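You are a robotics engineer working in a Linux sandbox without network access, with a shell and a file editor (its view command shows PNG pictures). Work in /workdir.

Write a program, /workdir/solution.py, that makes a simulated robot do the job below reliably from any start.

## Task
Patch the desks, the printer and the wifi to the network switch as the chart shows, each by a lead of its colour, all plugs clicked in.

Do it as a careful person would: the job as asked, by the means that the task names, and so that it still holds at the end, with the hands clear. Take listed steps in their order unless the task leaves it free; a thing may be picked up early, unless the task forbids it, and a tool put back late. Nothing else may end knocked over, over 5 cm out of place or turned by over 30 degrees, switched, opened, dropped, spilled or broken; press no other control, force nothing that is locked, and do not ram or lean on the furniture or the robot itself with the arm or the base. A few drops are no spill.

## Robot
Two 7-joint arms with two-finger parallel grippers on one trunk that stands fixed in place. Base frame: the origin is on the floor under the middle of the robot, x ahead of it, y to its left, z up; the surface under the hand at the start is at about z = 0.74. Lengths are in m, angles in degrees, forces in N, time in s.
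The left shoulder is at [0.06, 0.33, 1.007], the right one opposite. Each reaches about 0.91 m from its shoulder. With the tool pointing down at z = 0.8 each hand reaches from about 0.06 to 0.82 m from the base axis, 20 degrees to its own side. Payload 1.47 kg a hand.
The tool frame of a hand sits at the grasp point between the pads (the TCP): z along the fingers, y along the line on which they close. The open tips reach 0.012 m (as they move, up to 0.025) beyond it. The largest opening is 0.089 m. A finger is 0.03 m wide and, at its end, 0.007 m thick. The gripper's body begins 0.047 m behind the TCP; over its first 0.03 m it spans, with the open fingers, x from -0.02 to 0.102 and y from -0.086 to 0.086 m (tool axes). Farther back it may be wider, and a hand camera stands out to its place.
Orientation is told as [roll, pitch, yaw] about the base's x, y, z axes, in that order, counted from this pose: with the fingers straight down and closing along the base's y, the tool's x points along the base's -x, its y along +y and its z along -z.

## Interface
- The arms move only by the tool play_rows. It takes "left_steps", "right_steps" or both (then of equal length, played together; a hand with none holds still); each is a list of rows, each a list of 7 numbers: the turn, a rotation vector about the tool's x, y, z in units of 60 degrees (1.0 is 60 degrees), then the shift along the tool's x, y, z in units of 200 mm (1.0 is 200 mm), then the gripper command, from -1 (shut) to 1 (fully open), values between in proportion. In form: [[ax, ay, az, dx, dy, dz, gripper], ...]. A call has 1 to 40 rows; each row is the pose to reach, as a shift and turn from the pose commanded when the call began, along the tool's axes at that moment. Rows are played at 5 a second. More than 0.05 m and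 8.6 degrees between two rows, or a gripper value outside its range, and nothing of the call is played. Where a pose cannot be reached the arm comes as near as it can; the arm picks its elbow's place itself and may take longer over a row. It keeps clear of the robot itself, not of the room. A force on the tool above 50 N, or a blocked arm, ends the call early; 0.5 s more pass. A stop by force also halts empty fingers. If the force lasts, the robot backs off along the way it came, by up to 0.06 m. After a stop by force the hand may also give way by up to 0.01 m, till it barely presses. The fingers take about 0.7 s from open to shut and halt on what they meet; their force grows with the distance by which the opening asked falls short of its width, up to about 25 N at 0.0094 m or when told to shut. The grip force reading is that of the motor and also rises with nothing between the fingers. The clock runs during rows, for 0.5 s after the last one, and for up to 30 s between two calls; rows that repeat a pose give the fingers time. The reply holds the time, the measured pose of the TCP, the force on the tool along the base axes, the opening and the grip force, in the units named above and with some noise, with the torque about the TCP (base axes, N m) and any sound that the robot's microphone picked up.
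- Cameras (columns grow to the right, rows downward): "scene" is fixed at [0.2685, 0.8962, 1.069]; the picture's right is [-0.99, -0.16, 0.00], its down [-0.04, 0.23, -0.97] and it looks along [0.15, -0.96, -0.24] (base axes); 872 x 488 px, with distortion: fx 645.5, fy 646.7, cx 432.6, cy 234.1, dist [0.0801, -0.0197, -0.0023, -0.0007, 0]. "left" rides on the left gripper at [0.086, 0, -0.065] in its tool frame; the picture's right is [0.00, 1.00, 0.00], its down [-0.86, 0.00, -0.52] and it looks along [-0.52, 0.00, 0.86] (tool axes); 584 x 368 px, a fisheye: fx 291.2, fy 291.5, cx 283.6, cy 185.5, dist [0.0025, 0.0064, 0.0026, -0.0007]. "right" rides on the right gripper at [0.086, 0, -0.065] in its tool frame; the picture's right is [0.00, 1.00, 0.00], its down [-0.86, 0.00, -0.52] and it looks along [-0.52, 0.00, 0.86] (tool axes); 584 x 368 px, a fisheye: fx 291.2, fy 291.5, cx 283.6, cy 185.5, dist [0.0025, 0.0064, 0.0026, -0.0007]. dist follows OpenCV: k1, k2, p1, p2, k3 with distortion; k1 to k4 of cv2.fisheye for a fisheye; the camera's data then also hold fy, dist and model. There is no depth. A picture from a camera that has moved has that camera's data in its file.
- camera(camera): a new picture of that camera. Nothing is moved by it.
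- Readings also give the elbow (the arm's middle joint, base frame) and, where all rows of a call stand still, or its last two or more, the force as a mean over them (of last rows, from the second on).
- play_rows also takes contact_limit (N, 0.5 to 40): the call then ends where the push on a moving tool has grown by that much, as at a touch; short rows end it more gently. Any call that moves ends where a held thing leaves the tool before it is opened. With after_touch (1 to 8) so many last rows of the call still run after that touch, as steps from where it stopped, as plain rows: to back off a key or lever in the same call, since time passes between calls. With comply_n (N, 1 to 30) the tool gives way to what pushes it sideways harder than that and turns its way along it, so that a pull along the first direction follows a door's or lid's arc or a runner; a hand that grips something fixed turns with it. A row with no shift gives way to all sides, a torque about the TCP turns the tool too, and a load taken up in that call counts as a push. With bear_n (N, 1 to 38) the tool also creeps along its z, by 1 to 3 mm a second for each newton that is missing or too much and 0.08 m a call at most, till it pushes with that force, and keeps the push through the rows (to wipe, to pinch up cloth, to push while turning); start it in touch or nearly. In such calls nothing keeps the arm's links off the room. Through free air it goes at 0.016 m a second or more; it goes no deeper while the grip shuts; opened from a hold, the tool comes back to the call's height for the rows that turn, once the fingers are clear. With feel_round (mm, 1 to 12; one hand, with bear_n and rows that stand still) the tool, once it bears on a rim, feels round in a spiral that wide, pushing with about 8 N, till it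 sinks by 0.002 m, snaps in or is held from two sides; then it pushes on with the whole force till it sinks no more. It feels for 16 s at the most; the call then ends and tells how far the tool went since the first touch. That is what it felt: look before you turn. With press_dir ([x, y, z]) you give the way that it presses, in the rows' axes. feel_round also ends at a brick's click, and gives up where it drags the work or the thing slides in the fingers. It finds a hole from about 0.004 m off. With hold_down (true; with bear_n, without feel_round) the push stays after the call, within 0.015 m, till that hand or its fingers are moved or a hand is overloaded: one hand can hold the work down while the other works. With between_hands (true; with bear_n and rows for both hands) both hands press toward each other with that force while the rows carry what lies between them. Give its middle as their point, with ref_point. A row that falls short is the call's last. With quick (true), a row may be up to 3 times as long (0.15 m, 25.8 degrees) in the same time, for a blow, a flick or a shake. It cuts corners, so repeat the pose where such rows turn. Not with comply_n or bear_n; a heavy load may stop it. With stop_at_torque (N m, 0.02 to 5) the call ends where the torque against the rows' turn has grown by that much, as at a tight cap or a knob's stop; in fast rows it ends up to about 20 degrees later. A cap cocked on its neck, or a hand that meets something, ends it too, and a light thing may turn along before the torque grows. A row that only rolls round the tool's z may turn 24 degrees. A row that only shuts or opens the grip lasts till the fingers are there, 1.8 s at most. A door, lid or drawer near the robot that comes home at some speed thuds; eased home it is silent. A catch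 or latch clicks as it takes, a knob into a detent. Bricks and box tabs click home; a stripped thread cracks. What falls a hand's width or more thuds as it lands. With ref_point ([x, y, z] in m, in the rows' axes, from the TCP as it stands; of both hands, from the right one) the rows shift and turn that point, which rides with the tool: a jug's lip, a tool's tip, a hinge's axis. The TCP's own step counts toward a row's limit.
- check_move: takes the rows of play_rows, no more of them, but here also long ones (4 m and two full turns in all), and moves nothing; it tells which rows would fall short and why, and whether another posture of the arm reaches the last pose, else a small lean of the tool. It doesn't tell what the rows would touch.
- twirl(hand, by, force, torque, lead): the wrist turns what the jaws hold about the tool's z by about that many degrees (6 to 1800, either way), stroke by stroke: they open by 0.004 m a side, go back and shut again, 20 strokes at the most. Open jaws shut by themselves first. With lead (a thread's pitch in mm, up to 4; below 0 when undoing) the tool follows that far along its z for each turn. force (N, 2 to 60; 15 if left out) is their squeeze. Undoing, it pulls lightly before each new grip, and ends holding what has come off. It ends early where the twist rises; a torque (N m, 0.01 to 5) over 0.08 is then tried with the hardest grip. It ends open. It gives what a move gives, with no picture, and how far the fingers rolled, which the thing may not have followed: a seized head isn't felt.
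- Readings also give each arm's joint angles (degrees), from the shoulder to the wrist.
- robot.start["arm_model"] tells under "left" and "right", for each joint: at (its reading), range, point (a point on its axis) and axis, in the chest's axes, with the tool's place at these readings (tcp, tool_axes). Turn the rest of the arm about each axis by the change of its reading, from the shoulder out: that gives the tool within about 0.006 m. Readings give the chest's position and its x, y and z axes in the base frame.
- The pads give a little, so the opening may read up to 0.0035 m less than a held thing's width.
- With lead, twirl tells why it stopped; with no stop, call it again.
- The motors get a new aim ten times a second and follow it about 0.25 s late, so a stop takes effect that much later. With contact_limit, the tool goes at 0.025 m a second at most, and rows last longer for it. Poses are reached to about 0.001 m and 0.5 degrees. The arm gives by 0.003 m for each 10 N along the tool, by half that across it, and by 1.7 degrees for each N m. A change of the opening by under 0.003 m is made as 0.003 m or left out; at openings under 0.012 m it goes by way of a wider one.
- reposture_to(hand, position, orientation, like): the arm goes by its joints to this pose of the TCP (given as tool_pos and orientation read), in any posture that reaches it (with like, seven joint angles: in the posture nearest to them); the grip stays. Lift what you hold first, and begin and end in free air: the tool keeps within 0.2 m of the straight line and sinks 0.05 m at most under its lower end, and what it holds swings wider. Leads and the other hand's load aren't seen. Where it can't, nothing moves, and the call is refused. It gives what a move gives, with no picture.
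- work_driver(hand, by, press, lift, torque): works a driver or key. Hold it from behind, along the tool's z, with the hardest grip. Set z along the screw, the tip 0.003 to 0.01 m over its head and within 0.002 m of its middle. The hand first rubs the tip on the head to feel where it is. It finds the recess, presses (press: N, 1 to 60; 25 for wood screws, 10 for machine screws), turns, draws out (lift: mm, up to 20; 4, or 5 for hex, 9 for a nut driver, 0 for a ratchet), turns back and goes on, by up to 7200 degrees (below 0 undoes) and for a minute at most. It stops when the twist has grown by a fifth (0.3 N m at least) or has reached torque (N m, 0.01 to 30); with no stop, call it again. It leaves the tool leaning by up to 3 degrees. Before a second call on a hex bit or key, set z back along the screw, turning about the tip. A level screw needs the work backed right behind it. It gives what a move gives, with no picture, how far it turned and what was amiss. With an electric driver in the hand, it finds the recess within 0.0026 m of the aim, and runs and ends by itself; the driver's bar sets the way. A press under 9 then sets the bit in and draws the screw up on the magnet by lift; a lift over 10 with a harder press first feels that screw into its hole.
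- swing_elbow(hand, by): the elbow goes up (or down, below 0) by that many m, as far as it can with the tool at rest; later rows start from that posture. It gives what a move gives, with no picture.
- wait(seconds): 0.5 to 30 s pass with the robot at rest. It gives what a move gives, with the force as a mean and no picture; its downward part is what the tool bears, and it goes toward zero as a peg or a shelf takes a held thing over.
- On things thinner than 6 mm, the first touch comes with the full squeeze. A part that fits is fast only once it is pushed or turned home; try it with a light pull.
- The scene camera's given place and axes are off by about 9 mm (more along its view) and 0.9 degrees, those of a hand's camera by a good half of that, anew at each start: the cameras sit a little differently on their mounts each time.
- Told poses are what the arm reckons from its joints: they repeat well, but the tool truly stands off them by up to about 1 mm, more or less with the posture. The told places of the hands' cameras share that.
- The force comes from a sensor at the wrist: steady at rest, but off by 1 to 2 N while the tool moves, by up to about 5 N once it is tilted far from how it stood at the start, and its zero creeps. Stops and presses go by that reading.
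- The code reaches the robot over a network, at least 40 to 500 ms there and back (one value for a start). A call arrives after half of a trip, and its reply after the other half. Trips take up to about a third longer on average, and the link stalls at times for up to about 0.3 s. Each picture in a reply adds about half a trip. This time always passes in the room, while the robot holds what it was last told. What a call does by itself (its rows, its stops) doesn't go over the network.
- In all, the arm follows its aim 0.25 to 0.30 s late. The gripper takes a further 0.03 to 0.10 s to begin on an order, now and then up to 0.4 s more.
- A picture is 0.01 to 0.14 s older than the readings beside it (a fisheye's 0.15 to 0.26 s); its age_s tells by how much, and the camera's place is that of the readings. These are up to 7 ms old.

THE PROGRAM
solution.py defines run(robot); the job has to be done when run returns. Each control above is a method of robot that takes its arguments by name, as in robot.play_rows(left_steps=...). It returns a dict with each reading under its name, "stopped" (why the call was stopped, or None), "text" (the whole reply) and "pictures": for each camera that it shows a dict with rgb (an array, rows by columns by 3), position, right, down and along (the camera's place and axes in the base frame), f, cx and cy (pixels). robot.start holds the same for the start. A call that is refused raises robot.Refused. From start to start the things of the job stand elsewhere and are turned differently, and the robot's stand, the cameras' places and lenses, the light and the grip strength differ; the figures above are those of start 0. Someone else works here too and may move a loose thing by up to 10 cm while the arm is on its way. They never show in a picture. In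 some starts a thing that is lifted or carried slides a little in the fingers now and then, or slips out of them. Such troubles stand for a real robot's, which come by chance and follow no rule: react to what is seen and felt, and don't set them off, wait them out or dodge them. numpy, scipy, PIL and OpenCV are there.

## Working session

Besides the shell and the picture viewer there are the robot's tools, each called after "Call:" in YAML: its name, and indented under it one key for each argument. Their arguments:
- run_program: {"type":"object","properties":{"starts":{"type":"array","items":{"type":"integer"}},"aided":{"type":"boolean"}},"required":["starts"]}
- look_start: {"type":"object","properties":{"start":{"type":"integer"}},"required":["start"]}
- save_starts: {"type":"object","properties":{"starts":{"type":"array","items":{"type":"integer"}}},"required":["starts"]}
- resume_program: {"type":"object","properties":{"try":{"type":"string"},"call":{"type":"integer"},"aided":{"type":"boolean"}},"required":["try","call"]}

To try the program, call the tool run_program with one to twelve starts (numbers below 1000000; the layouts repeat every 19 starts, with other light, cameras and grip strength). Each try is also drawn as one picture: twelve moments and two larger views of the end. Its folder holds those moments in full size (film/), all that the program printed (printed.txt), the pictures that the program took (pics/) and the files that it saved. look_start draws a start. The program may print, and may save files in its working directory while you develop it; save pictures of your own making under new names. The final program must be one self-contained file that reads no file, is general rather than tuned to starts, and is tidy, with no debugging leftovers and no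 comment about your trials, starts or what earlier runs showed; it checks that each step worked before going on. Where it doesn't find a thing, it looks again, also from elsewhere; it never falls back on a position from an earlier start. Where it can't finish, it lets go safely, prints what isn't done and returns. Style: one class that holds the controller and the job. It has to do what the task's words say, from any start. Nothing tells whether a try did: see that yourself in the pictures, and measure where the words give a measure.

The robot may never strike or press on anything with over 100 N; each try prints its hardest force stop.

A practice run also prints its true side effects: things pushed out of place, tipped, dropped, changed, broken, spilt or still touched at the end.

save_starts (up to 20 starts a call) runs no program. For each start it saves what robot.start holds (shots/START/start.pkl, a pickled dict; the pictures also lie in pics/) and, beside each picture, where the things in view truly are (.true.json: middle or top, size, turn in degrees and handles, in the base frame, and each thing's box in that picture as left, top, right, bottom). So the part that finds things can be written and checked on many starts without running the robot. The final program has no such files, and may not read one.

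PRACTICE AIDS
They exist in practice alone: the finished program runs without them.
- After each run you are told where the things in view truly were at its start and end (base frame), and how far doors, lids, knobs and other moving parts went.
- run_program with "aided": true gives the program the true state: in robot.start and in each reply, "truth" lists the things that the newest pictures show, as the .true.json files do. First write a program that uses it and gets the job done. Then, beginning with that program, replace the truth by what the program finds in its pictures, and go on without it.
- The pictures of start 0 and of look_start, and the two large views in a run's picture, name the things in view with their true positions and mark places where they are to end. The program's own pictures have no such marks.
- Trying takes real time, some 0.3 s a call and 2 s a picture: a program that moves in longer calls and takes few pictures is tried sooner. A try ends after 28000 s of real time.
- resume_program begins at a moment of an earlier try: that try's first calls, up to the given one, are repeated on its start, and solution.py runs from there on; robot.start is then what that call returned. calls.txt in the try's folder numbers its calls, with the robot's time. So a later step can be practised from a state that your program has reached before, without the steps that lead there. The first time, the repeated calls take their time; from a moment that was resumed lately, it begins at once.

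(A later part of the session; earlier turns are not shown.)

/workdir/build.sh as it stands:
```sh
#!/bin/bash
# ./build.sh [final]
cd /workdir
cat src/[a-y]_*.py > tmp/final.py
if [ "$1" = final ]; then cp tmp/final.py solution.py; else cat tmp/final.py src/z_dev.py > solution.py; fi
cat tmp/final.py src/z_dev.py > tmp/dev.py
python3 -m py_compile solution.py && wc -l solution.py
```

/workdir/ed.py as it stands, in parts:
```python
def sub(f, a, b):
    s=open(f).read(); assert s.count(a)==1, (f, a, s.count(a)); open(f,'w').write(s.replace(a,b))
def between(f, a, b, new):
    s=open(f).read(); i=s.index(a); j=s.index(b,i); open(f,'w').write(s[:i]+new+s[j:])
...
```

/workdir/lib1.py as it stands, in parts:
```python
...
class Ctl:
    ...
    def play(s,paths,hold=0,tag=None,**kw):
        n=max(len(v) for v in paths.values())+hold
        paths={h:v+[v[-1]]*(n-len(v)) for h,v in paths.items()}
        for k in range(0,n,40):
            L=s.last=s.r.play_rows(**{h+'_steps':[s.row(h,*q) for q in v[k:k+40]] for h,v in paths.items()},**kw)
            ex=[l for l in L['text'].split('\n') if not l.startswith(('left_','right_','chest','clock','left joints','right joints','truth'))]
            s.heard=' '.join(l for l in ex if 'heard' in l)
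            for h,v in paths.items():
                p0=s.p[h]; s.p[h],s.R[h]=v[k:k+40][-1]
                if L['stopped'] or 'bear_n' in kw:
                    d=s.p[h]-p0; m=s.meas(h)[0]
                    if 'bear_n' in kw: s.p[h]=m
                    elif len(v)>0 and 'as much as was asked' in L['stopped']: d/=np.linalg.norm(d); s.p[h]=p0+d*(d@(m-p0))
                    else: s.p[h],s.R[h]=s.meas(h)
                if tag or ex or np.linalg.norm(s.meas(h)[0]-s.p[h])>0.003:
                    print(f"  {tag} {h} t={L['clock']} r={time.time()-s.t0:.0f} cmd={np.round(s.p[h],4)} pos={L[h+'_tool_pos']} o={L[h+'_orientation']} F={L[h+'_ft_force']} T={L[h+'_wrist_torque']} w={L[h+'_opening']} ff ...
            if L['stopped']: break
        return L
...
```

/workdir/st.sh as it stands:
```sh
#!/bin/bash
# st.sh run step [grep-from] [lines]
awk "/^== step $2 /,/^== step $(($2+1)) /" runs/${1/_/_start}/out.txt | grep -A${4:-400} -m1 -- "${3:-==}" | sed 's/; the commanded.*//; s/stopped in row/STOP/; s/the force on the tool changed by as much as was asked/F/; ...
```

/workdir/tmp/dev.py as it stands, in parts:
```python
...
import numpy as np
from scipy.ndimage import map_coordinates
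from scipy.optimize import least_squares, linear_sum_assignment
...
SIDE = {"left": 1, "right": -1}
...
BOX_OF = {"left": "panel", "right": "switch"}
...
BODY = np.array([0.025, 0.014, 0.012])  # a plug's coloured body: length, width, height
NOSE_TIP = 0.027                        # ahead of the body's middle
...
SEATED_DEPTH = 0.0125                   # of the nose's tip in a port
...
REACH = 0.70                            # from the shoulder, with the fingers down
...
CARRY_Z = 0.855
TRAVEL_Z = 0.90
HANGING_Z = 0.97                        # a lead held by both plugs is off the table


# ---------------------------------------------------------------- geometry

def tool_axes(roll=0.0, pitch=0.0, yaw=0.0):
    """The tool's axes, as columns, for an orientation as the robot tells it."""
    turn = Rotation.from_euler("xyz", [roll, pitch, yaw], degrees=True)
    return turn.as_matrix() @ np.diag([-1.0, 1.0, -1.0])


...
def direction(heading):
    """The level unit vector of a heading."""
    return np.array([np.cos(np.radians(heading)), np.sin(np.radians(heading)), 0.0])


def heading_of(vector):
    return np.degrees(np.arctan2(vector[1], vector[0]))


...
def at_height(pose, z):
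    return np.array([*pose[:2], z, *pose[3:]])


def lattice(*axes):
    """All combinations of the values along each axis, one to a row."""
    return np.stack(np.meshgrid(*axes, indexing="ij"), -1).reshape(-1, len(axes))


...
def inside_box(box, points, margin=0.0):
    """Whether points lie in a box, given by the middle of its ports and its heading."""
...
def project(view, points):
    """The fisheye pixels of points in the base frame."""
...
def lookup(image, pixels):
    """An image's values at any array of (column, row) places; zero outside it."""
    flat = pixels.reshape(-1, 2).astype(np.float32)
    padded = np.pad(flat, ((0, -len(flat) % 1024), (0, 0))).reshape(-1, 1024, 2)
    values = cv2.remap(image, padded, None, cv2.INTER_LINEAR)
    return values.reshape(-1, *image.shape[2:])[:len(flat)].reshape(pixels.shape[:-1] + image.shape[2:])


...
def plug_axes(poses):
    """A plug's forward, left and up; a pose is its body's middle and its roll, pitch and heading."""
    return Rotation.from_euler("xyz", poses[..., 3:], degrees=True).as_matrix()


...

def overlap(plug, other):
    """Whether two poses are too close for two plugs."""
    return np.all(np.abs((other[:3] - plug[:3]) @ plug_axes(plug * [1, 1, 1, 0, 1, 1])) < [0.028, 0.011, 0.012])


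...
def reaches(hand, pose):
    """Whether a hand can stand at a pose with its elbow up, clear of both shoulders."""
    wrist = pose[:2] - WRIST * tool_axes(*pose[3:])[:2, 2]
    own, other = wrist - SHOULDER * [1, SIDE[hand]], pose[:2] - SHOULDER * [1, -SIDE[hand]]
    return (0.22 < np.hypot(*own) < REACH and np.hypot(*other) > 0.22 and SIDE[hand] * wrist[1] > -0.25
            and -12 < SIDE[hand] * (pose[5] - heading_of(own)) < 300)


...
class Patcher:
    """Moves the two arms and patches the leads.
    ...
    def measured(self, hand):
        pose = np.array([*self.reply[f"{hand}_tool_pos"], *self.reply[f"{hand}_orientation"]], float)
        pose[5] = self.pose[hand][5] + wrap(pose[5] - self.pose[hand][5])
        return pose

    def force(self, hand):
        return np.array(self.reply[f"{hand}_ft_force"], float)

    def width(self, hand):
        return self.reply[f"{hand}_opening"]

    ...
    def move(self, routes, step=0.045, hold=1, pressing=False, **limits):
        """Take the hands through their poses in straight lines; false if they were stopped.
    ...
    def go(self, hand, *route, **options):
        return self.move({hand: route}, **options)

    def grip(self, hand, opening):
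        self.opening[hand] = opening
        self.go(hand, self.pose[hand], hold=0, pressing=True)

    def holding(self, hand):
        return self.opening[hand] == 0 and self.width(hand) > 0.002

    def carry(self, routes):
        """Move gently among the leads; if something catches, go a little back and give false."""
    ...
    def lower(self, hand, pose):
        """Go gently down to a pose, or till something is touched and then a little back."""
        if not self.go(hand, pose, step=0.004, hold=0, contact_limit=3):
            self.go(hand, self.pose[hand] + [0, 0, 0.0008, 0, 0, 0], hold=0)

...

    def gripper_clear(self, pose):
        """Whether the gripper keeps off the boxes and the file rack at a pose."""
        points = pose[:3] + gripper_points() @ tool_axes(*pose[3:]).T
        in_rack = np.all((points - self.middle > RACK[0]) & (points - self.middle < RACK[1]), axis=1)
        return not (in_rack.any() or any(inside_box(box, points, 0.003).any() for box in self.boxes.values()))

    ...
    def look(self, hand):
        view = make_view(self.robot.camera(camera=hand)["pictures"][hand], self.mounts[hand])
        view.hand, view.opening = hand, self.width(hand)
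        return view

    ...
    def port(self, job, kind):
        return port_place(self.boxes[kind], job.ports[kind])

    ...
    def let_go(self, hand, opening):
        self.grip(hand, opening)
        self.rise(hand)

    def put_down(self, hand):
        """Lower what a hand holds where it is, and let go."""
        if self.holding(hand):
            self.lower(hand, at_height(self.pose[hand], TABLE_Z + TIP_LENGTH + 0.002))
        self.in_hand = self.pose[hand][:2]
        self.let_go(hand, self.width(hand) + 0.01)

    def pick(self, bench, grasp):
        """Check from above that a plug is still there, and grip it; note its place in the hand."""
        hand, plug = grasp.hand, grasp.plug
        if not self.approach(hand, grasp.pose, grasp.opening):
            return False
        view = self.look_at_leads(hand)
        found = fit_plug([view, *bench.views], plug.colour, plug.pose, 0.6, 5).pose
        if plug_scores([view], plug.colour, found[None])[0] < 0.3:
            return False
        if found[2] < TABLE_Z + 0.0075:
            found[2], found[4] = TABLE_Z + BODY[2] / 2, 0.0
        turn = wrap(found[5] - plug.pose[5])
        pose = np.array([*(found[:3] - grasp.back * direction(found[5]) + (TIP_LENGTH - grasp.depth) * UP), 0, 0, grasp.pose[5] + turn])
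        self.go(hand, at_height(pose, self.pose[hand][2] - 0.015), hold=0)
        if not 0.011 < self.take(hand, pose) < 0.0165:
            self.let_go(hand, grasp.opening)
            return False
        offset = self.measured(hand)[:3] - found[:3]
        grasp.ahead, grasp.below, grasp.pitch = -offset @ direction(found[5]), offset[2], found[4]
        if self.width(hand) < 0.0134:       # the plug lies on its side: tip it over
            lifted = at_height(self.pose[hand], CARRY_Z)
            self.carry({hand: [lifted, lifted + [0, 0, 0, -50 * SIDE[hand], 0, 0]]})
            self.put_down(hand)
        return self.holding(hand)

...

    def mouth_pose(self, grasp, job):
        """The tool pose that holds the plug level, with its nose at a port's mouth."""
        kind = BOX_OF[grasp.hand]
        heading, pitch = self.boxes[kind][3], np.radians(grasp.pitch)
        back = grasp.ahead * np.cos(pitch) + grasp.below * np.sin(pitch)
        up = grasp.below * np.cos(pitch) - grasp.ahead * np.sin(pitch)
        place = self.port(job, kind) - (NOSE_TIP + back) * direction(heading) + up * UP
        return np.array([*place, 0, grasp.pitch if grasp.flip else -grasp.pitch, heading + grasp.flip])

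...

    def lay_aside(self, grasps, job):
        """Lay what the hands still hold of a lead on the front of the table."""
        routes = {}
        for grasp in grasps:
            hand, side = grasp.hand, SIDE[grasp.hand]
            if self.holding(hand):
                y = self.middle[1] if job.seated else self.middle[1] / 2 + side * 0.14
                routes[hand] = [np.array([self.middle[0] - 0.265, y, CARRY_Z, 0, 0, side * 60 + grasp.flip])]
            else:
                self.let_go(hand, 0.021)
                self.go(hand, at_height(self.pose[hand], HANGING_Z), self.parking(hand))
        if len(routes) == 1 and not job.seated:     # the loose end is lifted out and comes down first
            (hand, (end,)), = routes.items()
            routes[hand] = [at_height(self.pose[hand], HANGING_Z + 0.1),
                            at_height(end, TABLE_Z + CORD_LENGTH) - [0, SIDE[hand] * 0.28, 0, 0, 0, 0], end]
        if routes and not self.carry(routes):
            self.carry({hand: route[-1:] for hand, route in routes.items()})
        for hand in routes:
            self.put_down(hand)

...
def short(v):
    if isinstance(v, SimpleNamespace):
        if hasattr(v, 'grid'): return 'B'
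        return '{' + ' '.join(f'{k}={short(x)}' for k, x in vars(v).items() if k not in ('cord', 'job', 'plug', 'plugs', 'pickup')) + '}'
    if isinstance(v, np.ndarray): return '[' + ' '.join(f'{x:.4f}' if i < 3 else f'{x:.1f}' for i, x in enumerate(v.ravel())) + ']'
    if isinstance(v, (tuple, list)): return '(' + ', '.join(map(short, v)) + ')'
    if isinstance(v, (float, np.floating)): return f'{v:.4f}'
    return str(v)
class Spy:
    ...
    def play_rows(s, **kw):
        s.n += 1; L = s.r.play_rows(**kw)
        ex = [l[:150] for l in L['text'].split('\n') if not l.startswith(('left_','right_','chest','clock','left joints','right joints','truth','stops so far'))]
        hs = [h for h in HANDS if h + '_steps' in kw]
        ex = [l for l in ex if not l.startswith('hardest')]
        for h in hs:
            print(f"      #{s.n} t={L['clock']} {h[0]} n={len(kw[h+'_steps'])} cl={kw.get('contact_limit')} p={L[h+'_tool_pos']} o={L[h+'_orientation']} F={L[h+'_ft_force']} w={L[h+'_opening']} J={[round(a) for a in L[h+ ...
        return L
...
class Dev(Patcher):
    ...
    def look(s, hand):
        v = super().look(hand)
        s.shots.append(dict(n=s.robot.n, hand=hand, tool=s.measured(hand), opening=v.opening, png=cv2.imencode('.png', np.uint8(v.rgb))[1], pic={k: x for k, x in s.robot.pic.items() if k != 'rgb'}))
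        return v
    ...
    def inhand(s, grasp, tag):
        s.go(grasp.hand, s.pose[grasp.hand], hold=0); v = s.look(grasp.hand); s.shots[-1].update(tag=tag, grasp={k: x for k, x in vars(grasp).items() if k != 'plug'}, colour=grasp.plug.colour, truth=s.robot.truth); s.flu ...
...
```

```bash
cd /workdir && J=1 ./st.sh 015_11 4 "DRAG" 22 | cut -c1-330; grep -B6 -A3 -m1 "could not\|out of reach" runs/015_start8/out.txt | cut -c1-330; grep -h "could not\|out of reach" runs/015_start11/out.txt | cut -c150-420
```

```text
DRAG draw red {hold={hand=right pose=[0.3338 -0.0084 0.7635 0.0 0.0 3.0] opening=0.0140 index=27 cost=0.7075} route=([0.3338 -0.0084 0.8000 0.0 0.0 3.0],[0.3507 -0.0381 0.8000 0.0 0.0 13.6],[0.3734 -0.0650 0.8000 0.0 0.0 24.4],[0.
#302 t=498.2 l n=11 p=[0.3601,0.4195,1.0601] o=[-0.1,0.1,60.2] F=[-0.4,-0.2,0.0] w=0.0137 J=[-128,53,137,129,-33,95,-100] ez=1.21
#302 t=498.2 r n=11 p=[0.3333,-0.008,0.8449] o=[0.1,0.2,3.1] F=[0.6,-0.4,0.5] w=0.0137 J=[16,2,34,137,-2,41,-132] ez=1.30
> take right [0.3338 -0.0084 0.7635 0.0 0.0 3.0] 
#303 t=502.9 r n=20 cl=3 p=[0.334,-0.009,0.7682] o=[0.1,0.2,3.1] F=[0.5,-0.2,0.3] w=0.0137 J=[18,15,30,139,-15,29,-123] ez=1.28
#304 t=504.1 r n=1 cl=3 p=[0.3341,-0.0088,0.7652] o=[0.1,0.2,3.1] F=[0.9,-0.8,0.6] w=0.0137 J=[19,16,29,139,-16,29,-122] ez=1.28 STOP 1 (right hand): F
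#305 t=505.0 r n=1 p=[0.334,-0.0089,0.7662] o=[0.1,0.2,3.1] F=[0.9,-0.6,0.4] w=0.0137 J=[18,15,30,139,-15,29,-122] ez=1.28
#306 t=506.3 r n=1 p=[0.334,-0.0089,0.7662] o=[0.1,0.2,3.1] F=[0.8,-0.7,0.5] w=0.0045 J=[18,15,30,139,-15,29,-122] ez=1.28
< take 0.0045
#307 t=508.3 r n=2 cl=4 p=[0.3338,-0.008,0.8] o=[-0.3,0.1,3.1] F=[0.3,-0.3,-0.1] w=0.0045 J=[17,10,33,138,-10,34,-126] ez=1.29
#308 t=510.4 r n=2 cl=4 p=[0.3509,-0.0386,0.7995] o=[0.0,-0.2,13.2] F=[0.8,-0.2,0.2] w=0.0045 J=[12,8,33,141,-8,33,-142] ez=1.29
#309 t=512.4 r n=2 cl=4 p=[0.3731,-0.0653,0.8] o=[0.1,-0.1,24.5] F=[1.0,-0.2,0.0] w=0.0045 J=[8,7,32,141,-7,33,-159] ez=1.29
#310 t=514.5 r n=2 cl=4 p=[0.3998,-0.0862,0.7998] o=[0.2,0.0,34.9] F=[0.7,0.0,0.3] w=0.0045 J=[4,9,31,139,-8,34,-174] ez=1.29
#311 t=524.2 r n=10 cl=4 p=[0.2808,-0.2345,0.8006] o=[-0.3,0.1,34.9] F=[0.8,-0.2,0.3] w=0.0039 J=[-96,67,106,168,-70,71,-143] ez=1.13
#312 t=525.1 r n=2 cl=4 p=[0.2808,-0.2344,0.8006] o=[-0.3,0.1,34.9] F=[0.8,0.0,0.3] w=0.0039 J=[-96,67,106,168,-70,71,-143] ez=1.13 right hand out of reach,approached as far as the arm can: row 1 (row 1: the arm would meet the rob
#313 t=527.2 r n=3 cl=4 p=[0.2681,-0.2232,0.8003] o=[-0.3,0.1,30.2] F=[0.4,-0.6,0.5] w=0.0039 J=[-87,95,101,168,-80,97,-129] ez=0.99 right hand out of reach,approached as far as the arm can: row 2 (row 2: the arm would meet the ro
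#314 t=528.1 r n=3 cl=4 p=[0.2682,-0.2233,0.8003] o=[-0.3,0.1,30.2] F=[0.6,-0.5,0.5] w=0.0039 J=[-87,95,101,168,-80,97,-129] ez=0.99 right hand out of reach,approached as far as the arm can: row 1 (row 1: the arm would meet the ro
> put_down right 
#315 t=529.0 r n=9 cl=3 p=[0.2682,-0.2233,0.8003] o=[-0.3,0.1,30.2] F=[0.5,-0.5,0.5] w=0.0039 J=[-87,95,101,168,-80,97,-129] ez=0.99 right hand out of reach,approached as far as the arm can: row 1 (row 1: the arm would meet the ro
#316 t=530.0 r n=1 p=[0.2682,-0.2233,0.8003] o=[-0.3,0.1,30.2] F=[0.5,-0.4,0.4] w=0.014 J=[-87,95,101,168,-80,97,-129] ez=0.99
#317 t=532.9 r n=3 cl=4 p=[0.2678,-0.2234,0.8549] o=[-0.3,0.0,30.2] F=[0.8,-0.1,-0.1] w=0.014 J=[-83,94,115,164,-67,101,-128] ez=1.01
< put_down None
< advance True
      #44 t=60.5 l n=1 cl=None p=[0.4254, -0.0122, 0.7668] o=[-0.1, 0.0, -24.6] F=[0.3, -0.1, -0.5] w=0.0144 J=[-110, -27, 153, 121, 20, 36, -176] ez=1.25
  < take 0.0144
      #45 t=61.4 l n=1 cl=None p=[0.4254, -0.0122, 0.7669] o=[-0.1, 0.0, -24.6] F=[0.3, -0.1, -0.5] w=0.0144 J=[-110, -27, 153, 121, 20, 36, -176] ez=1.25
  < pick True
      #47 t=64.5 l n=3 cl=4 p=[0.4132, -0.0067, 0.8191] o=[0.3, -0.3, -25.1] F=[0.5, 0.1, -0.3] w=0.0144 J=[-105, -18, 148, 124, 14, 42, -171] ez=1.27
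      #48 t=67.2 l n=3 cl=4 p=[0.4263, 0.0417, 0.8202] o=[0.1, 0.1, -18.1] F=[0.3, -0.2, -0.4] w=0.0144 J=[-106, -15, 144, 128, 14, 41, -170] ez=1.28
      #49 t=69.5 l n=4 cl=4 p=[0.4249, 0.0773, 0.8205] o=[-10.2, 0.1, -12.6] F=[0.5, -0.1, -0.3] w=0.0144 J=[-143, -7, 175, 136, 18, 35, -176] ez=1.29 left hand out of reach, approached as far as the arm can: row 3 (row 3: joint 3, 7 at its end (1 is at the shoulder); short by 0.016 m and 5.0 degrees
      #50 t=72.4 r n=11 cl=None p=[0.4038, -0.0503, 0.9003] o=[0.2, -0.4, -27.1] F=[0.3, 0.2, 0.1] w=0.0137 J=[11, 0, 28, 129, 0, 51, -114] ez=1.30
      #52 t=74.3 r n=5 cl=None p=[0.5204, -0.1119, 0.9047] o=[-0.1, 0.2, -27.0] F=[0.2, 0.1, 0.1] w=0.0137 J=[5, 12, 22, 114, -5, 55, -124] ez=1.28
      #54 t=76.4 r n=6 cl=None p=[0.3728, -0.1172, 0.9045] o=[0.0, 0.1, -27.5] F=[0.6, 0.0, 0.0] w=0.0137 J=[6, -14, 28, 141, 9, 52, -125] ez=1.30
 right hand out of reach, approached as far as the arm can: row 1 (row 1: the arm would meet the robot's body; short by 0.012 m and 3.0 degrees)
9 right hand out of reach, approached as far as the arm can: row 2 (row 2: the arm would meet the robot's body; short by 0.014 m and 4.0 degrees)
9 right hand out of reach, approached as far as the arm can: row 1 (row 1: the arm would meet the robot's body; short by 0.017 m and 5.0 degrees)
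9 right hand out of reach, approached as far as the arm can: row 1 (row 1: the arm would meet the robot's body; short by 0.003 m and 0.0 degrees)
```

```bash
cd /workdir && cp -r src old/src_015 && cat ed.py && cat > tmp/edit.py <<'EOF'
exec(open('/workdir/ed.py').read())
sub(A, "from scipy.ndimage import map_coordinates", "from scipy.ndimage import gaussian_filter1d, map_coordinates")
sub(A, "HANGING_Z = 0.97                        # a lead held by both plugs is off the table\n",
"""HANGING_Z = 0.97                        # a lead held by both plugs is off the table

# A plug's aim at a port: its nose's depth, left and up, and its roll and pitch.
INWARD = np.array([1.0, 0, 0, 0, 0])
SAG = np.array([0, 0, -0.43, 0, 170])   # of the arm under a push, for each m that it lags
SEARCH = np.array([(0, left * 0.002, up * 0.0025, roll * 5, pitch * 6) for left, up, roll, pitch in (
    (0, 0, 0, 0), (0, 1, 0, 0), (0, 0, 0, 1), (0, 0, 0, -1), (0, -1, 0, 0), (0, 2, 0, 0), (1, 0, 0, 0), (-1, 0, 0, 0),
    (0, -2, 0, 0), (0, 0, 1, 0), (0, 0, -1, 0), (0, 0, 0, 2), (0, 0, 0, -2), (0, 3, 0, 0),
    (1, 1, 0, 0), (-1, 1, 0, 0), (1, -1, 0, 0), (-1, -1, 0, 0))])
""")
sub(C, "def overlap(plug, other):", '''def plug_in_hand(view, tool, grasp):
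    """Correct a grasp's record of its plug by where the body and the nose are seen to end.

    The camera looks along the plug from above: a nose that is lower seems shorter.
    """
    along = np.arange(0, 0.035, 0.0001)
    strip = lattice(-grasp.ahead - along, np.linspace(-0.004, 0.004, 9), [grasp.below - BODY[2] / 2])
    colours = lookup(view.rgb, project(view, tool[:3] + strip @ tool_axes(*tool[3:]).T)).reshape(len(along), -1, 3).mean(1)
    tint = colours / (colours.sum(1, keepdims=True) + 1) - 1 / 3
    body = tint[:40].mean(0)
    change = np.linalg.norm(gaussian_filter1d(colours, 5, axis=0, order=1), axis=1)
    front = along[np.argmax(tint @ body < 0.5 * body @ body)]
    front = along[np.argmax(change * (np.abs(along - front) < 0.0025))]
    tip = along[np.argmax(change * (np.abs(along - front - 0.0095) < 0.006))]
    grasp.pitch = (0.0093 - tip + front) / 0.00042
    miss = front - BODY[0] / 2 + 0.00026 * grasp.pitch
    grasp.ahead, grasp.below = grasp.ahead + 0.45 * miss, grasp.below - 0.4 * miss


def overlap(plug, other):''')
sub(D, """    return (0.22 < np.hypot(*own) < REACH and np.hypot(*other) > 0.22 and SIDE[hand] * wrist[1] > -0.25
            and -12 < SIDE[hand] * (pose[5] - heading_of(own)) < 300)""",
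"""    return (0.23 < np.hypot(*own) < REACH and np.hypot(*other) > 0.22 and SIDE[hand] * wrist[1] > -0.25
            and max(28 - 90 * np.hypot(*own), -12) < SIDE[hand] * (pose[5] - heading_of(own)) < 300)""")
between(E, "    def mouth_pose(self, grasp, job):", "    def lay_aside(self, grasps, job):", '''    def aiming(self, grasp, job, aim):
        """The tool pose that gives the held plug an aim at its port."""
        kind = BOX_OF[grasp.hand]
        heading = self.boxes[kind][3]
        nose = self.port(job, kind) + plug_axes(np.array([0, 0, 0, 0, 0, heading])) @ aim[:3]
        axes = plug_axes(np.array([0, 0, 0, aim[3], aim[4] - grasp.pitch, heading]))
        pitch = np.radians(grasp.pitch)
        place = nose - axes @ [grasp.ahead + NOSE_TIP * np.cos(pitch), 0, -grasp.below - NOSE_TIP * np.sin(pitch)]
        sign = -1 if grasp.flip else 1
        return np.array([*place, sign * aim[3], sign * (aim[4] - grasp.pitch), heading + grasp.flip])

    def push(self, grasp, job, aim):
        """Push the held plug into its port, rocking it if it binds; give its depth, infinite at the click."""
        hand = grasp.hand
        start = self.aiming(grasp, job, aim - 0.004 * INWARD)
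        self.go(hand, start, step=0.005)
        rest, give = self.force(hand), np.zeros(5)
        depth, reached, rock, rocks = 0.008, 0.006, 0, [2.5, -2.5, 5, -5, 7, -7, 0, 0]
        while rocks:
            pose = self.aiming(grasp, job, aim + give + [depth, 0, 0, 0, rock] - (depth - reached) * SAG)
            moved = self.go(hand, pose, step=0.004, hold=0, pressing=True)
            if "snap" in self.sounds:
                return np.inf
            load, reached = self.force(hand) - rest, self.measured(hand)[0] - start[0] - 0.004
            if not moved or reached > SEATED_DEPTH + 0.005 or (-load[0] > 10 and reached < 0.0055):
                break
            if -load[0] > 16:
                rock = rocks.pop(0)
            depth += min(0.003, ((24 if len(rocks) > 2 else 33) + load[0]) / 2000)
            give[1:3] += load[1:] * 0.0002
        self.go(hand, self.measured(hand), start, step=0.004, hold=0)
        return reached

    def push_home(self, grasp, job):
        """Try aims around the one that took the held plug deepest, until it clicks."""
        best, deepest, tried = np.array([0, 0, 0.0005, 0, 0]), -np.inf, []
        for _ in SEARCH:
            aim = next(aim for aim in best + SEARCH if not any(np.allclose(aim, other) for other in tried))
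            if not self.gripper_clear(self.aiming(grasp, job, aim + (SEATED_DEPTH - 0.002) * INWARD), 0.0):
                depth = 0.0
            elif (depth := self.push(grasp, job, aim)) > SEATED_DEPTH + 0.005 or self.width(grasp.hand) < 0.011:
                return depth == np.inf
            if depth > deepest + 0.0007:
                best, deepest = aim, depth
            tried.append(aim)
        return False

    def present(self, grasps, job):
        """Lift the held lead over the others and bring its plugs before their ports, the hands upright."""
        poses = {grasp.hand: self.aiming(grasp, job, np.zeros(5)) for grasp in grasps}
        if not self.carry({hand: [at_height(self.pose[hand], CARRY_Z + 0.02)] for hand in poses}):
            return False
        if len(grasps) == 2 and not (self.carry({hand: [at_height(self.pose[hand], HANGING_Z)] for hand in poses}) and self.move(
                {hand: [at_height(pose - [0.16, 0, 0, 0, 0, 0], HANGING_Z)] for hand, pose in poses.items()}, step=0.025)):
            return False
        return self.carry({hand: [at_height(pose - [0.024, 0, 0, 0, 0, 0], CARRY_Z)] for hand, pose in poses.items()})

    def insert(self, grasp, job):
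        """Look how a plug lies in the hand, seat it, and let go of it."""
        hand = grasp.hand
        if not grasp.flip:
            self.go(hand, self.pose[hand], hold=0)
            plug_in_hand(self.look(hand), self.measured(hand), grasp)
        ready = self.aiming(grasp, job, -0.009 * INWARD)
        if not (self.gripper_clear(ready) and self.carry({hand: [at_height(ready, ready[2] + 0.02)]})):
            return False
        self.lower(hand, ready)
        if self.pose[hand][2] > ready[2] + 0.004 or not self.push_home(grasp, job):
            self.carry({hand: [at_height(ready - [0.005, 0, 0, 0, 0, 0], CARRY_Z)]})
            return False
        job.seated.add(BOX_OF[hand])
        self.go(hand, self.measured(hand), hold=0, pressing=True)
        self.let_go(hand, 0.021)
        return True

''')
sub(E, "grasp.ahead, grasp.below, grasp.pitch = -offset @ direction(found[5]), offset[2], found[4]", "grasp.ahead, grasp.below, grasp.pitch = -offset @ direction(found[5]), offset[2], 0.0")
sub(E, "def gripper_clear(self, pose):", "def gripper_clear(self, pose, margin=0.003):")
sub(E, "inside_box(box, points, 0.003)", "inside_box(box, points, margin)")
sub(E, """        self.let_go(hand, self.width(hand) + 0.01)
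""", """        self.grip(hand, self.width(hand) + 0.01)
        self.carry({hand: [self.pose[hand] + [0, 0, 0.018, 0, 0, 0]]})
        self.let_go(hand, 0.055)
""")
sub(Z, "F={L[h+'_ft_force']}", "F={L[h+'_ft_force']} T={L[h+'_wrist_torque']}")
EOF
python3 tmp/edit.py && ./build.sh && grep -n "def between" -A6 ed.py
```

```text
def sub(f, a, b):
    s=open(f).read(); assert s.count(a)==1, (f, a, s.count(a)); open(f,'w').write(s.replace(a,b))
def between(f, a, b, new):
    s=open(f).read(); i=s.index(a); j=s.index(b,i); open(f,'w').write(s[:i]+new+s[j:])
A,B,C,D,E,Z=['/workdir/src/'+n+'.py' for n in ('a_head','b_chart','c_leads','d_plan','e_job','z_dev')]
1518 solution.py
3:def between(f, a, b, new):
4-    s=open(f).read(); i=s.index(a); j=s.index(b,i); open(f,'w').write(s[:i]+new+s[j:])
5-A,B,C,D,E,Z=['/workdir/src/'+n+'.py' for n in ('a_head','b_chart','c_leads','d_plan','e_job','z_dev')]
```

```bash
cd /workdir && cat > tmp/exp2.py <<'EOF'

import copy
ERR = [(0,0,0,0), (0,0,0,4), (0,0,0,-4), (0,2,0,0), (0,-2,0,0), (1.2,0,0,0), (-1.2,0,0,0), (0,0,0,8), (0,0,0,-8), (0,0,4,0), (0,-4,0,0), (0,4,0,5), (0,-2,0,-5), (2.5,0,0,0), (0,0,0,0)]
class Exp(Dev):
    err = np.zeros(5); done = 0
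    def aiming(s, grasp, job, aim): return Patcher.aiming(s, grasp, job, aim + s.err)
    def push(s, grasp, job, aim):
        print('  > push', short(aim + s.err), short(s.aiming(grasp, job, aim))); r = Patcher.push(s, grasp, job, aim); print('  < push', r); return r
    def insert(s, grasp0, job):
        h = grasp0.hand; pre = s.pose[h].copy()
        for e in ERR:
            grasp = copy.copy(grasp0)
            s.inhand(grasp, 'pre'); tr = [q for q in (s.robot.truth or []) if q['name'].endswith('plug') and np.linalg.norm(np.array(q['centre']) - s.pose[h][:3]) < 0.04]
            if not grasp.flip: plug_in_hand(s.look(h), s.measured(h), grasp)
            s.err = np.array([0, e[0] / 1000, e[1] / 1000, e[2], e[3]])
            t = ''
            if tr:
                d = (np.array(tr[0]['centre']) - s.measured(h)[:3]) * 1000; t = f"true a{d[0]-3:.1f} y{d[1]:.1f} b{-d[2]:.1f} t{tr[0]['tilt']-90}"
            print('EXP', h, 'F' * bool(grasp.flip), e, f'est a{grasp.ahead*1000:.1f} b{grasp.below*1000:.1f} p{grasp.pitch:.1f}', t)
            ready = s.aiming(grasp, job, -0.009 * INWARD)
            s.go(h, at_height(ready, ready[2] + 0.02), ready, step=0.015)
            ok = s.push_home(grasp, job); print('RES', ok)
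            if ok:
                m = s.measured(h); s.go(h, m, hold=0); s.go(h, m + [-0.012, 0, -0.002, 0, 0, 0], ready, step=0.004, hold=0)
            s.err = np.zeros(5)
            s.go(h, pre, step=0.015)
            if not s.holding(h): break
        s.done += 1
        if s.done == 2: raise KeyError('done')
        return True
Dev = Exp
EOF
cat tmp/dev.py tmp/exp2.py > solution.py; echo 4 > limit.txt; python3 -m py_compile solution.py
```

```text
(no output)
```

Call:
run_program:
  starts: [1,2,4,6,7,9]
  aided: true

```text
start 1: the program ran to its end; ended at 826 s after 739 calls; force stops 1, the hardest at 50 N; side effects: net green lead4 a is still touched; net green lead4 b is still touched; picture: runs/018_start1/film.png
truly, at the start (base frame, m): blue patch lead middle [0.41, 0.197, 0.743]; blue plug middle [0.532, 0.199, 0.746], turned -97.0 degrees; blue plug middle [0.537, 0.164, 0.746], turned -98.0 degrees; blue patch lead middle [0.574, -0.141, 0.743]; blue plug middle [0.658, -0.16, 0.746], turned -58.0 degrees; blue plug middle [0.679, -0.194, 0.746], turned -58.0 degrees; blue patch lead middle [0.527, 0.464, 0.743]; blue plug middle [0.65, 0.498, 0.746], turned -83.0 degrees; blue plug middle [0.654, 0.458, 0.746], turned -83.0 degrees; green patch lead middle [0.431, 0.008, 0.743]; green plug middle [0.553, 0.045, 0.746], turned -82.0 degrees; green plug middle [0.558, 0.005, 0.746], turned -82.0 degrees; green patch lead middle [0.487, 0.222, 0.747]; green plug middle [0.61, 0.241, 0.746], turned -91.0 degrees; green plug middle [0.609, 0.201, 0.746], turned -91.0 degrees; green patch lead middle [0.443, -0.224, 0.743]
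truly, at the end (base frame, m): blue patch lead middle [0.41, 0.197, 0.743]; blue plug middle [0.532, 0.199, 0.746], turned -97.0 degrees; blue plug middle [0.537, 0.164, 0.746], turned -98.0 degrees; blue patch lead middle [0.574, -0.141, 0.743]; blue plug middle [0.658, -0.16, 0.746], turned -58.0 degrees; blue plug middle [0.679, -0.194, 0.746], turned -58.0 degrees; blue patch lead middle [0.527, 0.464, 0.743]; blue plug middle [0.65, 0.498, 0.746], turned -83.0 degrees; blue plug middle [0.654, 0.458, 0.746], turned -83.0 degrees; green patch lead middle [0.51, 0.109, 0.816]; green plug middle [0.594, 0.273, 0.832], turned -90.0 degrees; green plug middle [0.597, -0.054, 0.834], turned -90.0 degrees; green patch lead middle [0.487, 0.222, 0.747]; green plug middle [0.61, 0.241, 0.746], turned -91.0 degrees; green plug middle [0.609, 0.201, 0.746], turned -91.0 degrees; green patch lead middle [0.443, -0.224, 0.743]
END steps=0 seated=0 t=826.5 real=1856 cpu=16

start 2: the program ran to its end; ended at 755 s after 622 calls; force stops 0; side effects: net green lead5 a is still touched; net green lead5 b is still touched; picture: runs/018_start2/film.png
truly, at the start (base frame, m): blue patch lead middle [0.431, 0.081, 0.743]; blue plug middle [0.553, 0.116, 0.746], turned -83.0 degrees; blue plug middle [0.558, 0.076, 0.746], turned -83.0 degrees; blue patch lead middle [0.369, -0.111, 0.747]; blue plug middle [0.495, -0.135, 0.747], turned -109.0 degrees; blue plug middle [0.473, -0.187, 0.747], turned -116.0 degrees; blue patch lead middle [0.307, 0.374, 0.743]; blue plug middle [0.434, 0.376, 0.746], turned -98.0 degrees; blue plug middle [0.428, 0.336, 0.746], turned -98.0 degrees; green patch lead middle [0.36, -0.134, 0.757]; green plug middle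 [0.453, -0.048, 0.748], turned -138.0 degrees; green plug middle [0.481, -0.101, 0.748], turned 17.0 degrees; green patch lead middle [0.359, 0.126, 0.743]; green plug middle [0.47, 0.188, 0.746], turned -69.0 degrees; green plug middle [0.483, 0.15, 0.746], turned -71.0 degrees; green patch lead middle [0.37, -0.237, 0.743]
truly, at the end (base frame, m): blue patch lead middle [0.431, 0.081, 0.743]; blue plug middle [0.553, 0.116, 0.746], turned -83.0 degrees; blue plug middle [0.558, 0.076, 0.746], turned -83.0 degrees; blue patch lead middle [0.369, -0.111, 0.747]; blue plug middle [0.495, -0.135, 0.747], turned -109.0 degrees; blue plug middle [0.473, -0.187, 0.747], turned -116.0 degrees; blue patch lead middle [0.307, 0.374, 0.743]; blue plug middle [0.434, 0.376, 0.746], turned -98.0 degrees; blue plug middle [0.428, 0.336, 0.746], turned -98.0 degrees; green patch lead middle [0.36, -0.134, 0.757]; green plug middle [0.453, -0.048, 0.748], turned -138.0 degrees; green plug middle [0.481, -0.101, 0.748], turned 17.0 degrees; green patch lead middle [0.458, 0.008, 0.821]; green plug middle [0.544, 0.172, 0.835], turned -90.0 degrees; green plug middle [0.546, -0.155, 0.833], turned -90.0 degrees; green patch lead middle [0.37, -0.237, 0.743]
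END steps=0 seated=0 t=755.1 real=1486 cpu=16

start 4: the program ran to its end; ended at 960 s after 704 calls; force stops 0; side effects: net green lead5 a is still touched; net green lead5 b is still touched; picture: runs/018_start4/film.png
truly, at the start (base frame, m): blue patch lead middle [0.486, 0.079, 0.743]; blue plug middle [0.61, 0.106, 0.746], turned -86.0 degrees; blue plug middle [0.612, 0.066, 0.746], turned -86.0 degrees; blue patch lead middle [0.477, -0.161, 0.743]; blue plug middle [0.603, -0.145, 0.746], turned -91.0 degrees; blue plug middle [0.602, -0.185, 0.746], turned -92.0 degrees; blue patch lead middle [0.559, 0.42, 0.743]; blue plug middle [0.677, 0.374, 0.746], turned -120.0 degrees; blue plug middle [0.657, 0.34, 0.746], turned -120.0 degrees; green patch lead middle [0.429, -0.068, 0.743]; green plug middle [0.556, -0.067, 0.746], turned -99.0 degrees; green plug middle [0.55, -0.106, 0.746], turned -99.0 degrees; green patch lead middle [0.431, 0.17, 0.743]; green plug middle [0.554, 0.202, 0.746], turned -84.0 degrees; green plug middle [0.558, 0.163, 0.746], turned -84.0 degrees; green patch lead middle [0.525, -0.306, 0.743]
truly, at the end (base frame, m): blue patch lead middle [0.486, 0.079, 0.743]; blue plug middle [0.61, 0.106, 0.746], turned -86.0 degrees; blue plug middle [0.612, 0.066, 0.746], turned -86.0 degrees; blue patch lead middle [0.477, -0.161, 0.743]; blue plug middle [0.603, -0.145, 0.746], turned -91.0 degrees; blue plug middle [0.602, -0.185, 0.746], turned -92.0 degrees; blue patch lead middle [0.559, 0.42, 0.743]; blue plug middle [0.677, 0.374, 0.746], turned -120.0 degrees; blue plug middle [0.657, 0.34, 0.746], turned -120.0 degrees; green patch lead middle [0.429, -0.068, 0.743]; green plug middle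 [0.556, -0.067, 0.746], turned -99.0 degrees; green plug middle [0.55, -0.106, 0.746], turned -99.0 degrees; green patch lead middle [0.51, 0.008, 0.811]; green plug middle [0.594, 0.172, 0.832], turned -90.0 degrees; green plug middle [0.595, -0.154, 0.834], turned -90.0 degrees; green patch lead middle [0.525, -0.306, 0.743]
END steps=0 seated=0 t=959.5 real=1869 cpu=16

start 6: the program ran to its end; ended at 861 s after 630 calls; force stops 0; side effects: net green lead5 a is still touched; net green lead5 b is still touched; picture: runs/018_start6/film.png
truly, at the start (base frame, m): blue patch lead middle [0.418, 0.071, 0.743]; blue plug middle [0.536, 0.116, 0.746], turned -78.0 degrees; blue plug middle [0.545, 0.077, 0.746], turned -78.0 degrees; blue patch lead middle [0.561, -0.189, 0.743]; blue plug middle [0.64, -0.23, 0.746], turned -77.0 degrees; blue plug middle [0.65, -0.269, 0.746], turned -77.0 degrees; blue patch lead middle [0.565, 0.429, 0.743]; blue plug middle [0.691, 0.414, 0.746], turned -106.0 degrees; blue plug middle [0.68, 0.375, 0.746], turned -106.0 degrees; green patch lead middle [0.481, -0.158, 0.745]; green plug middle [0.59, -0.12, 0.746], turned -59.0 degrees; green plug middle [0.611, -0.154, 0.746], turned -59.0 degrees; green patch lead middle [0.378, 0.166, 0.743]; green plug middle [0.498, 0.208, 0.746], turned -80.0 degrees; green plug middle [0.505, 0.168, 0.746], turned -80.0 degrees; green patch lead middle [0.412, -0.208, 0.743]
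truly, at the end (base frame, m): blue patch lead middle [0.418, 0.071, 0.743]; blue plug middle [0.536, 0.116, 0.746], turned -78.0 degrees; blue plug middle [0.545, 0.077, 0.746], turned -78.0 degrees; blue patch lead middle [0.561, -0.189, 0.743]; blue plug middle [0.64, -0.23, 0.746], turned -77.0 degrees; blue plug middle [0.65, -0.269, 0.746], turned -77.0 degrees; blue patch lead middle [0.565, 0.429, 0.743]; blue plug middle [0.691, 0.414, 0.746], turned -106.0 degrees; blue plug middle [0.68, 0.375, 0.746], turned -106.0 degrees; green patch lead middle [0.481, -0.158, 0.745]; green plug middle [0.59, -0.12, 0.746], turned -59.0 degrees; green plug middle [0.611, -0.154, 0.746], turned -59.0 degrees; green patch lead middle [0.51, 0.008, 0.818]; green plug middle [0.596, 0.17, 0.834], turned -90.0 degrees; green plug middle [0.597, -0.154, 0.833], turned -90.0 degrees; green patch lead middle [0.412, -0.208, 0.743]
END steps=0 seated=0 t=861.0 real=1616 cpu=16

start 7: the program ran to its end; ended at 772 s after 677 calls; force stops 0; side effects: net blue lead2 a is still touched; net blue lead2 b is still touched; picture: runs/018_start7/film.png
truly, at the start (base frame, m): blue patch lead middle [0.386, 0.221, 0.745]; blue plug middle [0.502, 0.158, 0.746], turned -125.0 degrees; blue plug middle [0.462, 0.122, 0.746], turned -131.0 degrees; blue patch lead middle [0.412, -0.08, 0.743]; blue plug middle [0.541, -0.089, 0.746], turned -116.0 degrees; blue plug middle [0.523, -0.125, 0.746], turned -116.0 degrees; blue patch lead middle [0.502, 0.399, 0.743]; blue plug middle [0.613, 0.459, 0.746], turned -69.0 degrees; blue plug middle [0.627, 0.422, 0.746], turned -69.0 degrees; green patch lead middle [0.353, -0.025, 0.743]; green plug middle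 [0.48, -0.014, 0.746], turned -94.0 degrees; green plug middle [0.477, -0.054, 0.746], turned -94.0 degrees; green patch lead middle [0.351, 0.265, 0.744]; green plug middle [0.475, 0.247, 0.746], turned -109.0 degrees; green plug middle [0.469, 0.217, 0.747], turned -104.0 degrees; green patch lead middle [0.494, -0.284, 0.743]
truly, at the end (base frame, m): blue patch lead middle [0.386, 0.221, 0.745]; blue plug middle [0.502, 0.158, 0.746], turned -125.0 degrees; blue plug middle [0.462, 0.122, 0.746], turned -131.0 degrees; blue patch lead middle [0.461, 0.168, 0.811]; blue plug middle [0.545, 0.332, 0.83], turned -90.0 degrees; blue plug middle [0.546, 0.008, 0.833], turned -90.0 degrees; blue patch lead middle [0.502, 0.399, 0.743]; blue plug middle [0.613, 0.459, 0.746], turned -69.0 degrees; blue plug middle [0.627, 0.422, 0.746], turned -69.0 degrees; green patch lead middle [0.353, -0.025, 0.743]; green plug middle [0.48, -0.014, 0.746], turned -94.0 degrees; green plug middle [0.477, -0.054, 0.746], turned -94.0 degrees; green patch lead middle [0.351, 0.265, 0.744]; green plug middle [0.475, 0.247, 0.746], turned -109.0 degrees; green plug middle [0.469, 0.217, 0.747], turned -104.0 degrees; green patch lead middle [0.494, -0.284, 0.743]
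END steps=0 seated=0 t=771.5 real=1622 cpu=16

start 9: the program ran to its end; ended at 728 s after 659 calls; force stops 0; side effects: net green lead4 a is still touched; net green lead4 b is still touched; picture: runs/018_start9/film.png
truly, at the start (base frame, m): blue patch lead middle [0.407, 0.159, 0.743]; blue plug middle [0.533, 0.173, 0.746], turned -93.0 degrees; blue plug middle [0.531, 0.133, 0.746], turned -93.0 degrees; blue patch lead middle [0.473, -0.081, 0.743]; blue plug middle [0.6, -0.078, 0.746], turned -97.0 degrees; blue plug middle [0.595, -0.118, 0.746], turned -97.0 degrees; blue patch lead middle [0.437, 0.462, 0.743]; blue plug middle [0.563, 0.45, 0.746], turned -104.0 degrees; blue plug middle [0.553, 0.412, 0.746], turned -104.0 degrees; green patch lead middle [0.462, -0.01, 0.743]; green plug middle [0.588, 0.001, 0.746], turned -94.0 degrees; green plug middle [0.585, -0.039, 0.746], turned -94.0 degrees; green patch lead middle [0.433, 0.247, 0.743]; green plug middle [0.56, 0.251, 0.746], turned -97.0 degrees; green plug middle [0.555, 0.212, 0.746], turned -97.0 degrees; green patch lead middle [0.455, -0.294, 0.743]
truly, at the end (base frame, m): blue patch lead middle [0.407, 0.159, 0.743]; blue plug middle [0.533, 0.173, 0.746], turned -93.0 degrees; blue plug middle [0.531, 0.133, 0.746], turned -93.0 degrees; blue patch lead middle [0.473, -0.081, 0.743]; blue plug middle [0.6, -0.078, 0.746], turned -97.0 degrees; blue plug middle [0.595, -0.118, 0.746], turned -97.0 degrees; blue patch lead middle [0.437, 0.462, 0.743]; blue plug middle [0.563, 0.45, 0.746], turned -104.0 degrees; blue plug middle [0.553, 0.412, 0.746], turned -104.0 degrees; green patch lead middle [0.511, 0.058, 0.82]; green plug middle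 [0.598, 0.221, 0.835], turned -90.0 degrees; green plug middle [0.598, -0.105, 0.829], turned -90.0 degrees; green patch lead middle [0.433, 0.247, 0.743]; green plug middle [0.56, 0.251, 0.746], turned -97.0 degrees; green plug middle [0.555, 0.212, 0.746], turned -97.0 degrees; green patch lead middle [0.455, -0.294, 0.743]
END steps=0 seated=0 t=727.7 real=1733 cpu=16
```

```bash
cd /workdir && cat > ex.py <<'EOF'
import re,glob,sys,numpy as np
rows=[]
for f in sorted(glob.glob(f'runs/{sys.argv[1]}*/out.txt')):
    T=open(f).read()
    for m in re.finditer(r'EXP (\w+) (F?) (\(.*?\)) (.*?)\n(.*?)RES (\w+)',T,re.S):
        P=[]
        for p in re.finditer(r'> push \[.*?\] \[(\S+) .*?\n(.*?)< push (\S+)',m[5],re.S):
            F=[(float(q[1]),float(q[2]),float(q[3])) for q in re.finditer(r'F=\[(\S+), (\S+), (\S+)\] T',p[2])]
            F=np.array(F); P.append((float(p[3]),-F[:,0].min(),len(F)))
        rows.append((f.split('/')[1][9:],m[1][0]+m[2],m[3],m[4],P,m[6]))
by={}
for r in rows: by.setdefault(r[2],[]).append(r)
for e,R in by.items(): print(e.ljust(16),' '.join((f"{len(r[4])}:" if len(r[4])!=1 else '')+f"{max([p[1] for p in r[4]] or [0]):.0f}"+('' if r[5]=='True' else 'X') for r in R))
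by={}
for r in rows: by.setdefault((r[0],r[1]),[]).append(r)
for k,R in by.items():
    print(k,' | '.join(re.sub(r' y\S+','',R[i][3].replace('est ','').replace('true','T')) for i in (0,5,9,len(R)-1) if i<len(R)))
EOF
python3 ex.py 018; grep -h "limit at" runs/018*/out.txt | cut -c1-250
```

```text
(0, 0, 0, 0)     14 12 15 5:44 12 12 11 22 19 4:23 10 13 15 15 10 13 14 15 8 29 11 12 16 17
(0, 0, 0, 4)     24 22 23 20 21 21 22 22 22 22 21 24
(0, 0, 0, -4)    17 17 18 16 16 16 17 18 17 16 19 3:15
(0, 2, 0, 0)     14 21 12 13 18 17 15 17 20 10 12 16
(0, -2, 0, 0)    14 15 11 12 2:20 10 19 9 14 9 21 2:17
(1.2, 0, 0, 0)   3:23 22 9 12 20 11 16 10 14 17 14 15
(-1.2, 0, 0, 0)  12 14 11 12 22 11 15 9 15 8 13 3:23
(0, 0, 0, 8)     4:19 24 22 21 4:20 22 22 22 4:22 23 4:15 4:16
(0, 0, 0, -8)    2:21 25 22 2:23 2:19 22 2:25 24 2:23 27 2:26 5:23
(0, 0, 4, 0)     11:20 5:25 11:16 11:17 11:22 11:22 11:21 7:23 11:15 13:15 11:17 11:21
(0, -4, 0, 0)    2:14 16 2:10 2:12 9:21 10 2:17 2:15 2:14 3:37 2:12 2:16
(0, 4, 0, 5)     5:21 4:39 5:23 5:21 4:28 5:20 5:23 5:20 5:22 5:37 5:22 23
(0, -2, 0, -5)   22 2:46 23 19 2:20 19 26 19 23 2:18 2:25 3:23
(2.5, 0, 0, 0)   8:14 8:28 13 4:22 4:22 8:14 8:18 13 8:15 8:22 3:24 8:16
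('1', 'r') a9.3 b19.7 p0.2 T a10.1 b20.4 t0 | a9.0 b20.0 p-0.7 T a9.5 b20.6 t0 | a8.2 b20.7 p2.1 T a8.0 b20.1 t-3 | a7.6 b21.2 p4.3 T a5.6 b20.2 t-5
('1', 'l') a8.1 b20.0 p-0.5 T a7.5 b19.6 t0 | a7.6 b20.4 p0.2 T a6.3 b19.9 t-1 | a6.1 b21.7 p1.2 T a4.1 b20.6 t-3 | a3.2 b24.3 p-9.3 T a1.3 b21.5 t1
('2', 'r') a7.6 b20.9 p-0.5 T a7.9 b20.8 t0 | a7.0 b21.4 p-0.5 T a6.8 b21.1 t0 | a5.5 b22.8 p-0.2 T a4.7 b22.5 t0 | a4.6 b23.6 p3.3 T a1.9 b22.4 t-4
('2', 'l') a7.9 b19.7 p0.5 T a8.4 b20.5 t0 | a7.7 b19.9 p1.9 T a7.6 b19.6 t-2 | a6.7 b20.8 p6.2 T a4.9 b19.9 t-7 | a5.5 b21.8 p4.0 T a3.4 b19.9 t-8
('4', 'l') a8.6 b20.4 p-0.7 T a8.1 b20.3 t0 | a7.8 b21.1 p0.7 T a7.7 b21.3 t-2 | a7.0 b21.9 p-0.7 T a6.9 b21.4 t-6 | a4.0 b24.5 p-11.2 T a3.1 b22.2 t3
('4', 'r') a7.9 b20.9 p-1.4 T a7.9 b20.2 t0 | a7.6 b21.1 p-2.4 T a6.9 b20.2 t1 | a5.9 b22.6 p-0.5 T a3.7 b21.1 t0 | a5.3 b23.2 p-0.5 T a2.7 b21.7 t-1
('6', 'r') a8.3 b20.0 p0.2 T a8.0 b20.1 t0 | a8.6 b19.8 p1.0 T a8.5 b19.9 t0 | a7.0 b21.2 p2.6 T a5.7 b20.5 t-2 | a6.7 b21.5 p3.3 T a4.9 b20.3 t-4
('6', 'l') a8.1 b21.7 p-0.2 T a7.6 b21.0 t0 | a8.0 b21.9 p1.2 T a7.3 b20.9 t-1 | a7.2 b22.5 p3.3 T a5.0 b21.0 t-6 | a6.7 b23.0 p1.4 T a4.2 b21.1 t-3
('7', 'r') a8.5 b19.5 p-0.2 T a9.5 b19.6 t0 | a8.3 b19.8 p-0.7 T a8.7 b19.6 t0 | a7.8 b20.2 p5.7 T a7.0 b20.6 t-6 | a6.7 b21.2 p5.7 T a4.1 b20.6 t-6
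('7', 'l') a7.7 b20.8 p-0.7 T a8.1 b20.8 t0 | a7.1 b21.3 p1.9 T a7.1 b21.3 t-2 | a3.5 b24.5 p-6.4 T a2.6 b23.3 t-2 | a3.4 b24.6 p-8.6 T a3.4 b24.2 t5
('9', 'l') a9.2 b19.4 p0.0 T a9.5 b19.9 t0 | a8.9 b19.6 p0.0 T a8.8 b19.5 t1 | a8.4 b20.1 p7.1 T a7.4 b20.6 t-7 | a8.2 b20.3 p7.4 T a5.6 b19.4 t-7
('9', 'r') a7.2 b21.5 p-10.0 T a9.8 b22.0 t12 | a6.7 b22.0 p-4.8 T a8.4 b22.6 t5 | a5.8 b22.8 p1.0 T a7.5 b24.3 t-1 | a5.5 b23.0 p3.6 T a5.7 b23.7 t-4
      #701 t=783.8 l n=3 cl=None p=[0.6302, 0.2708, 0.8057] o=[0.5, 13.7, 0.0] F=[-4.6, 1.6, 1.1] T=[-0.18, 0.12, 0.09] w=0.0143 J=[-27, 52, 47, 82, -34, 76, -155] ez=1.16 stopped in row 3 (left hand): the force on the tool passed its limit at 50 N (
```

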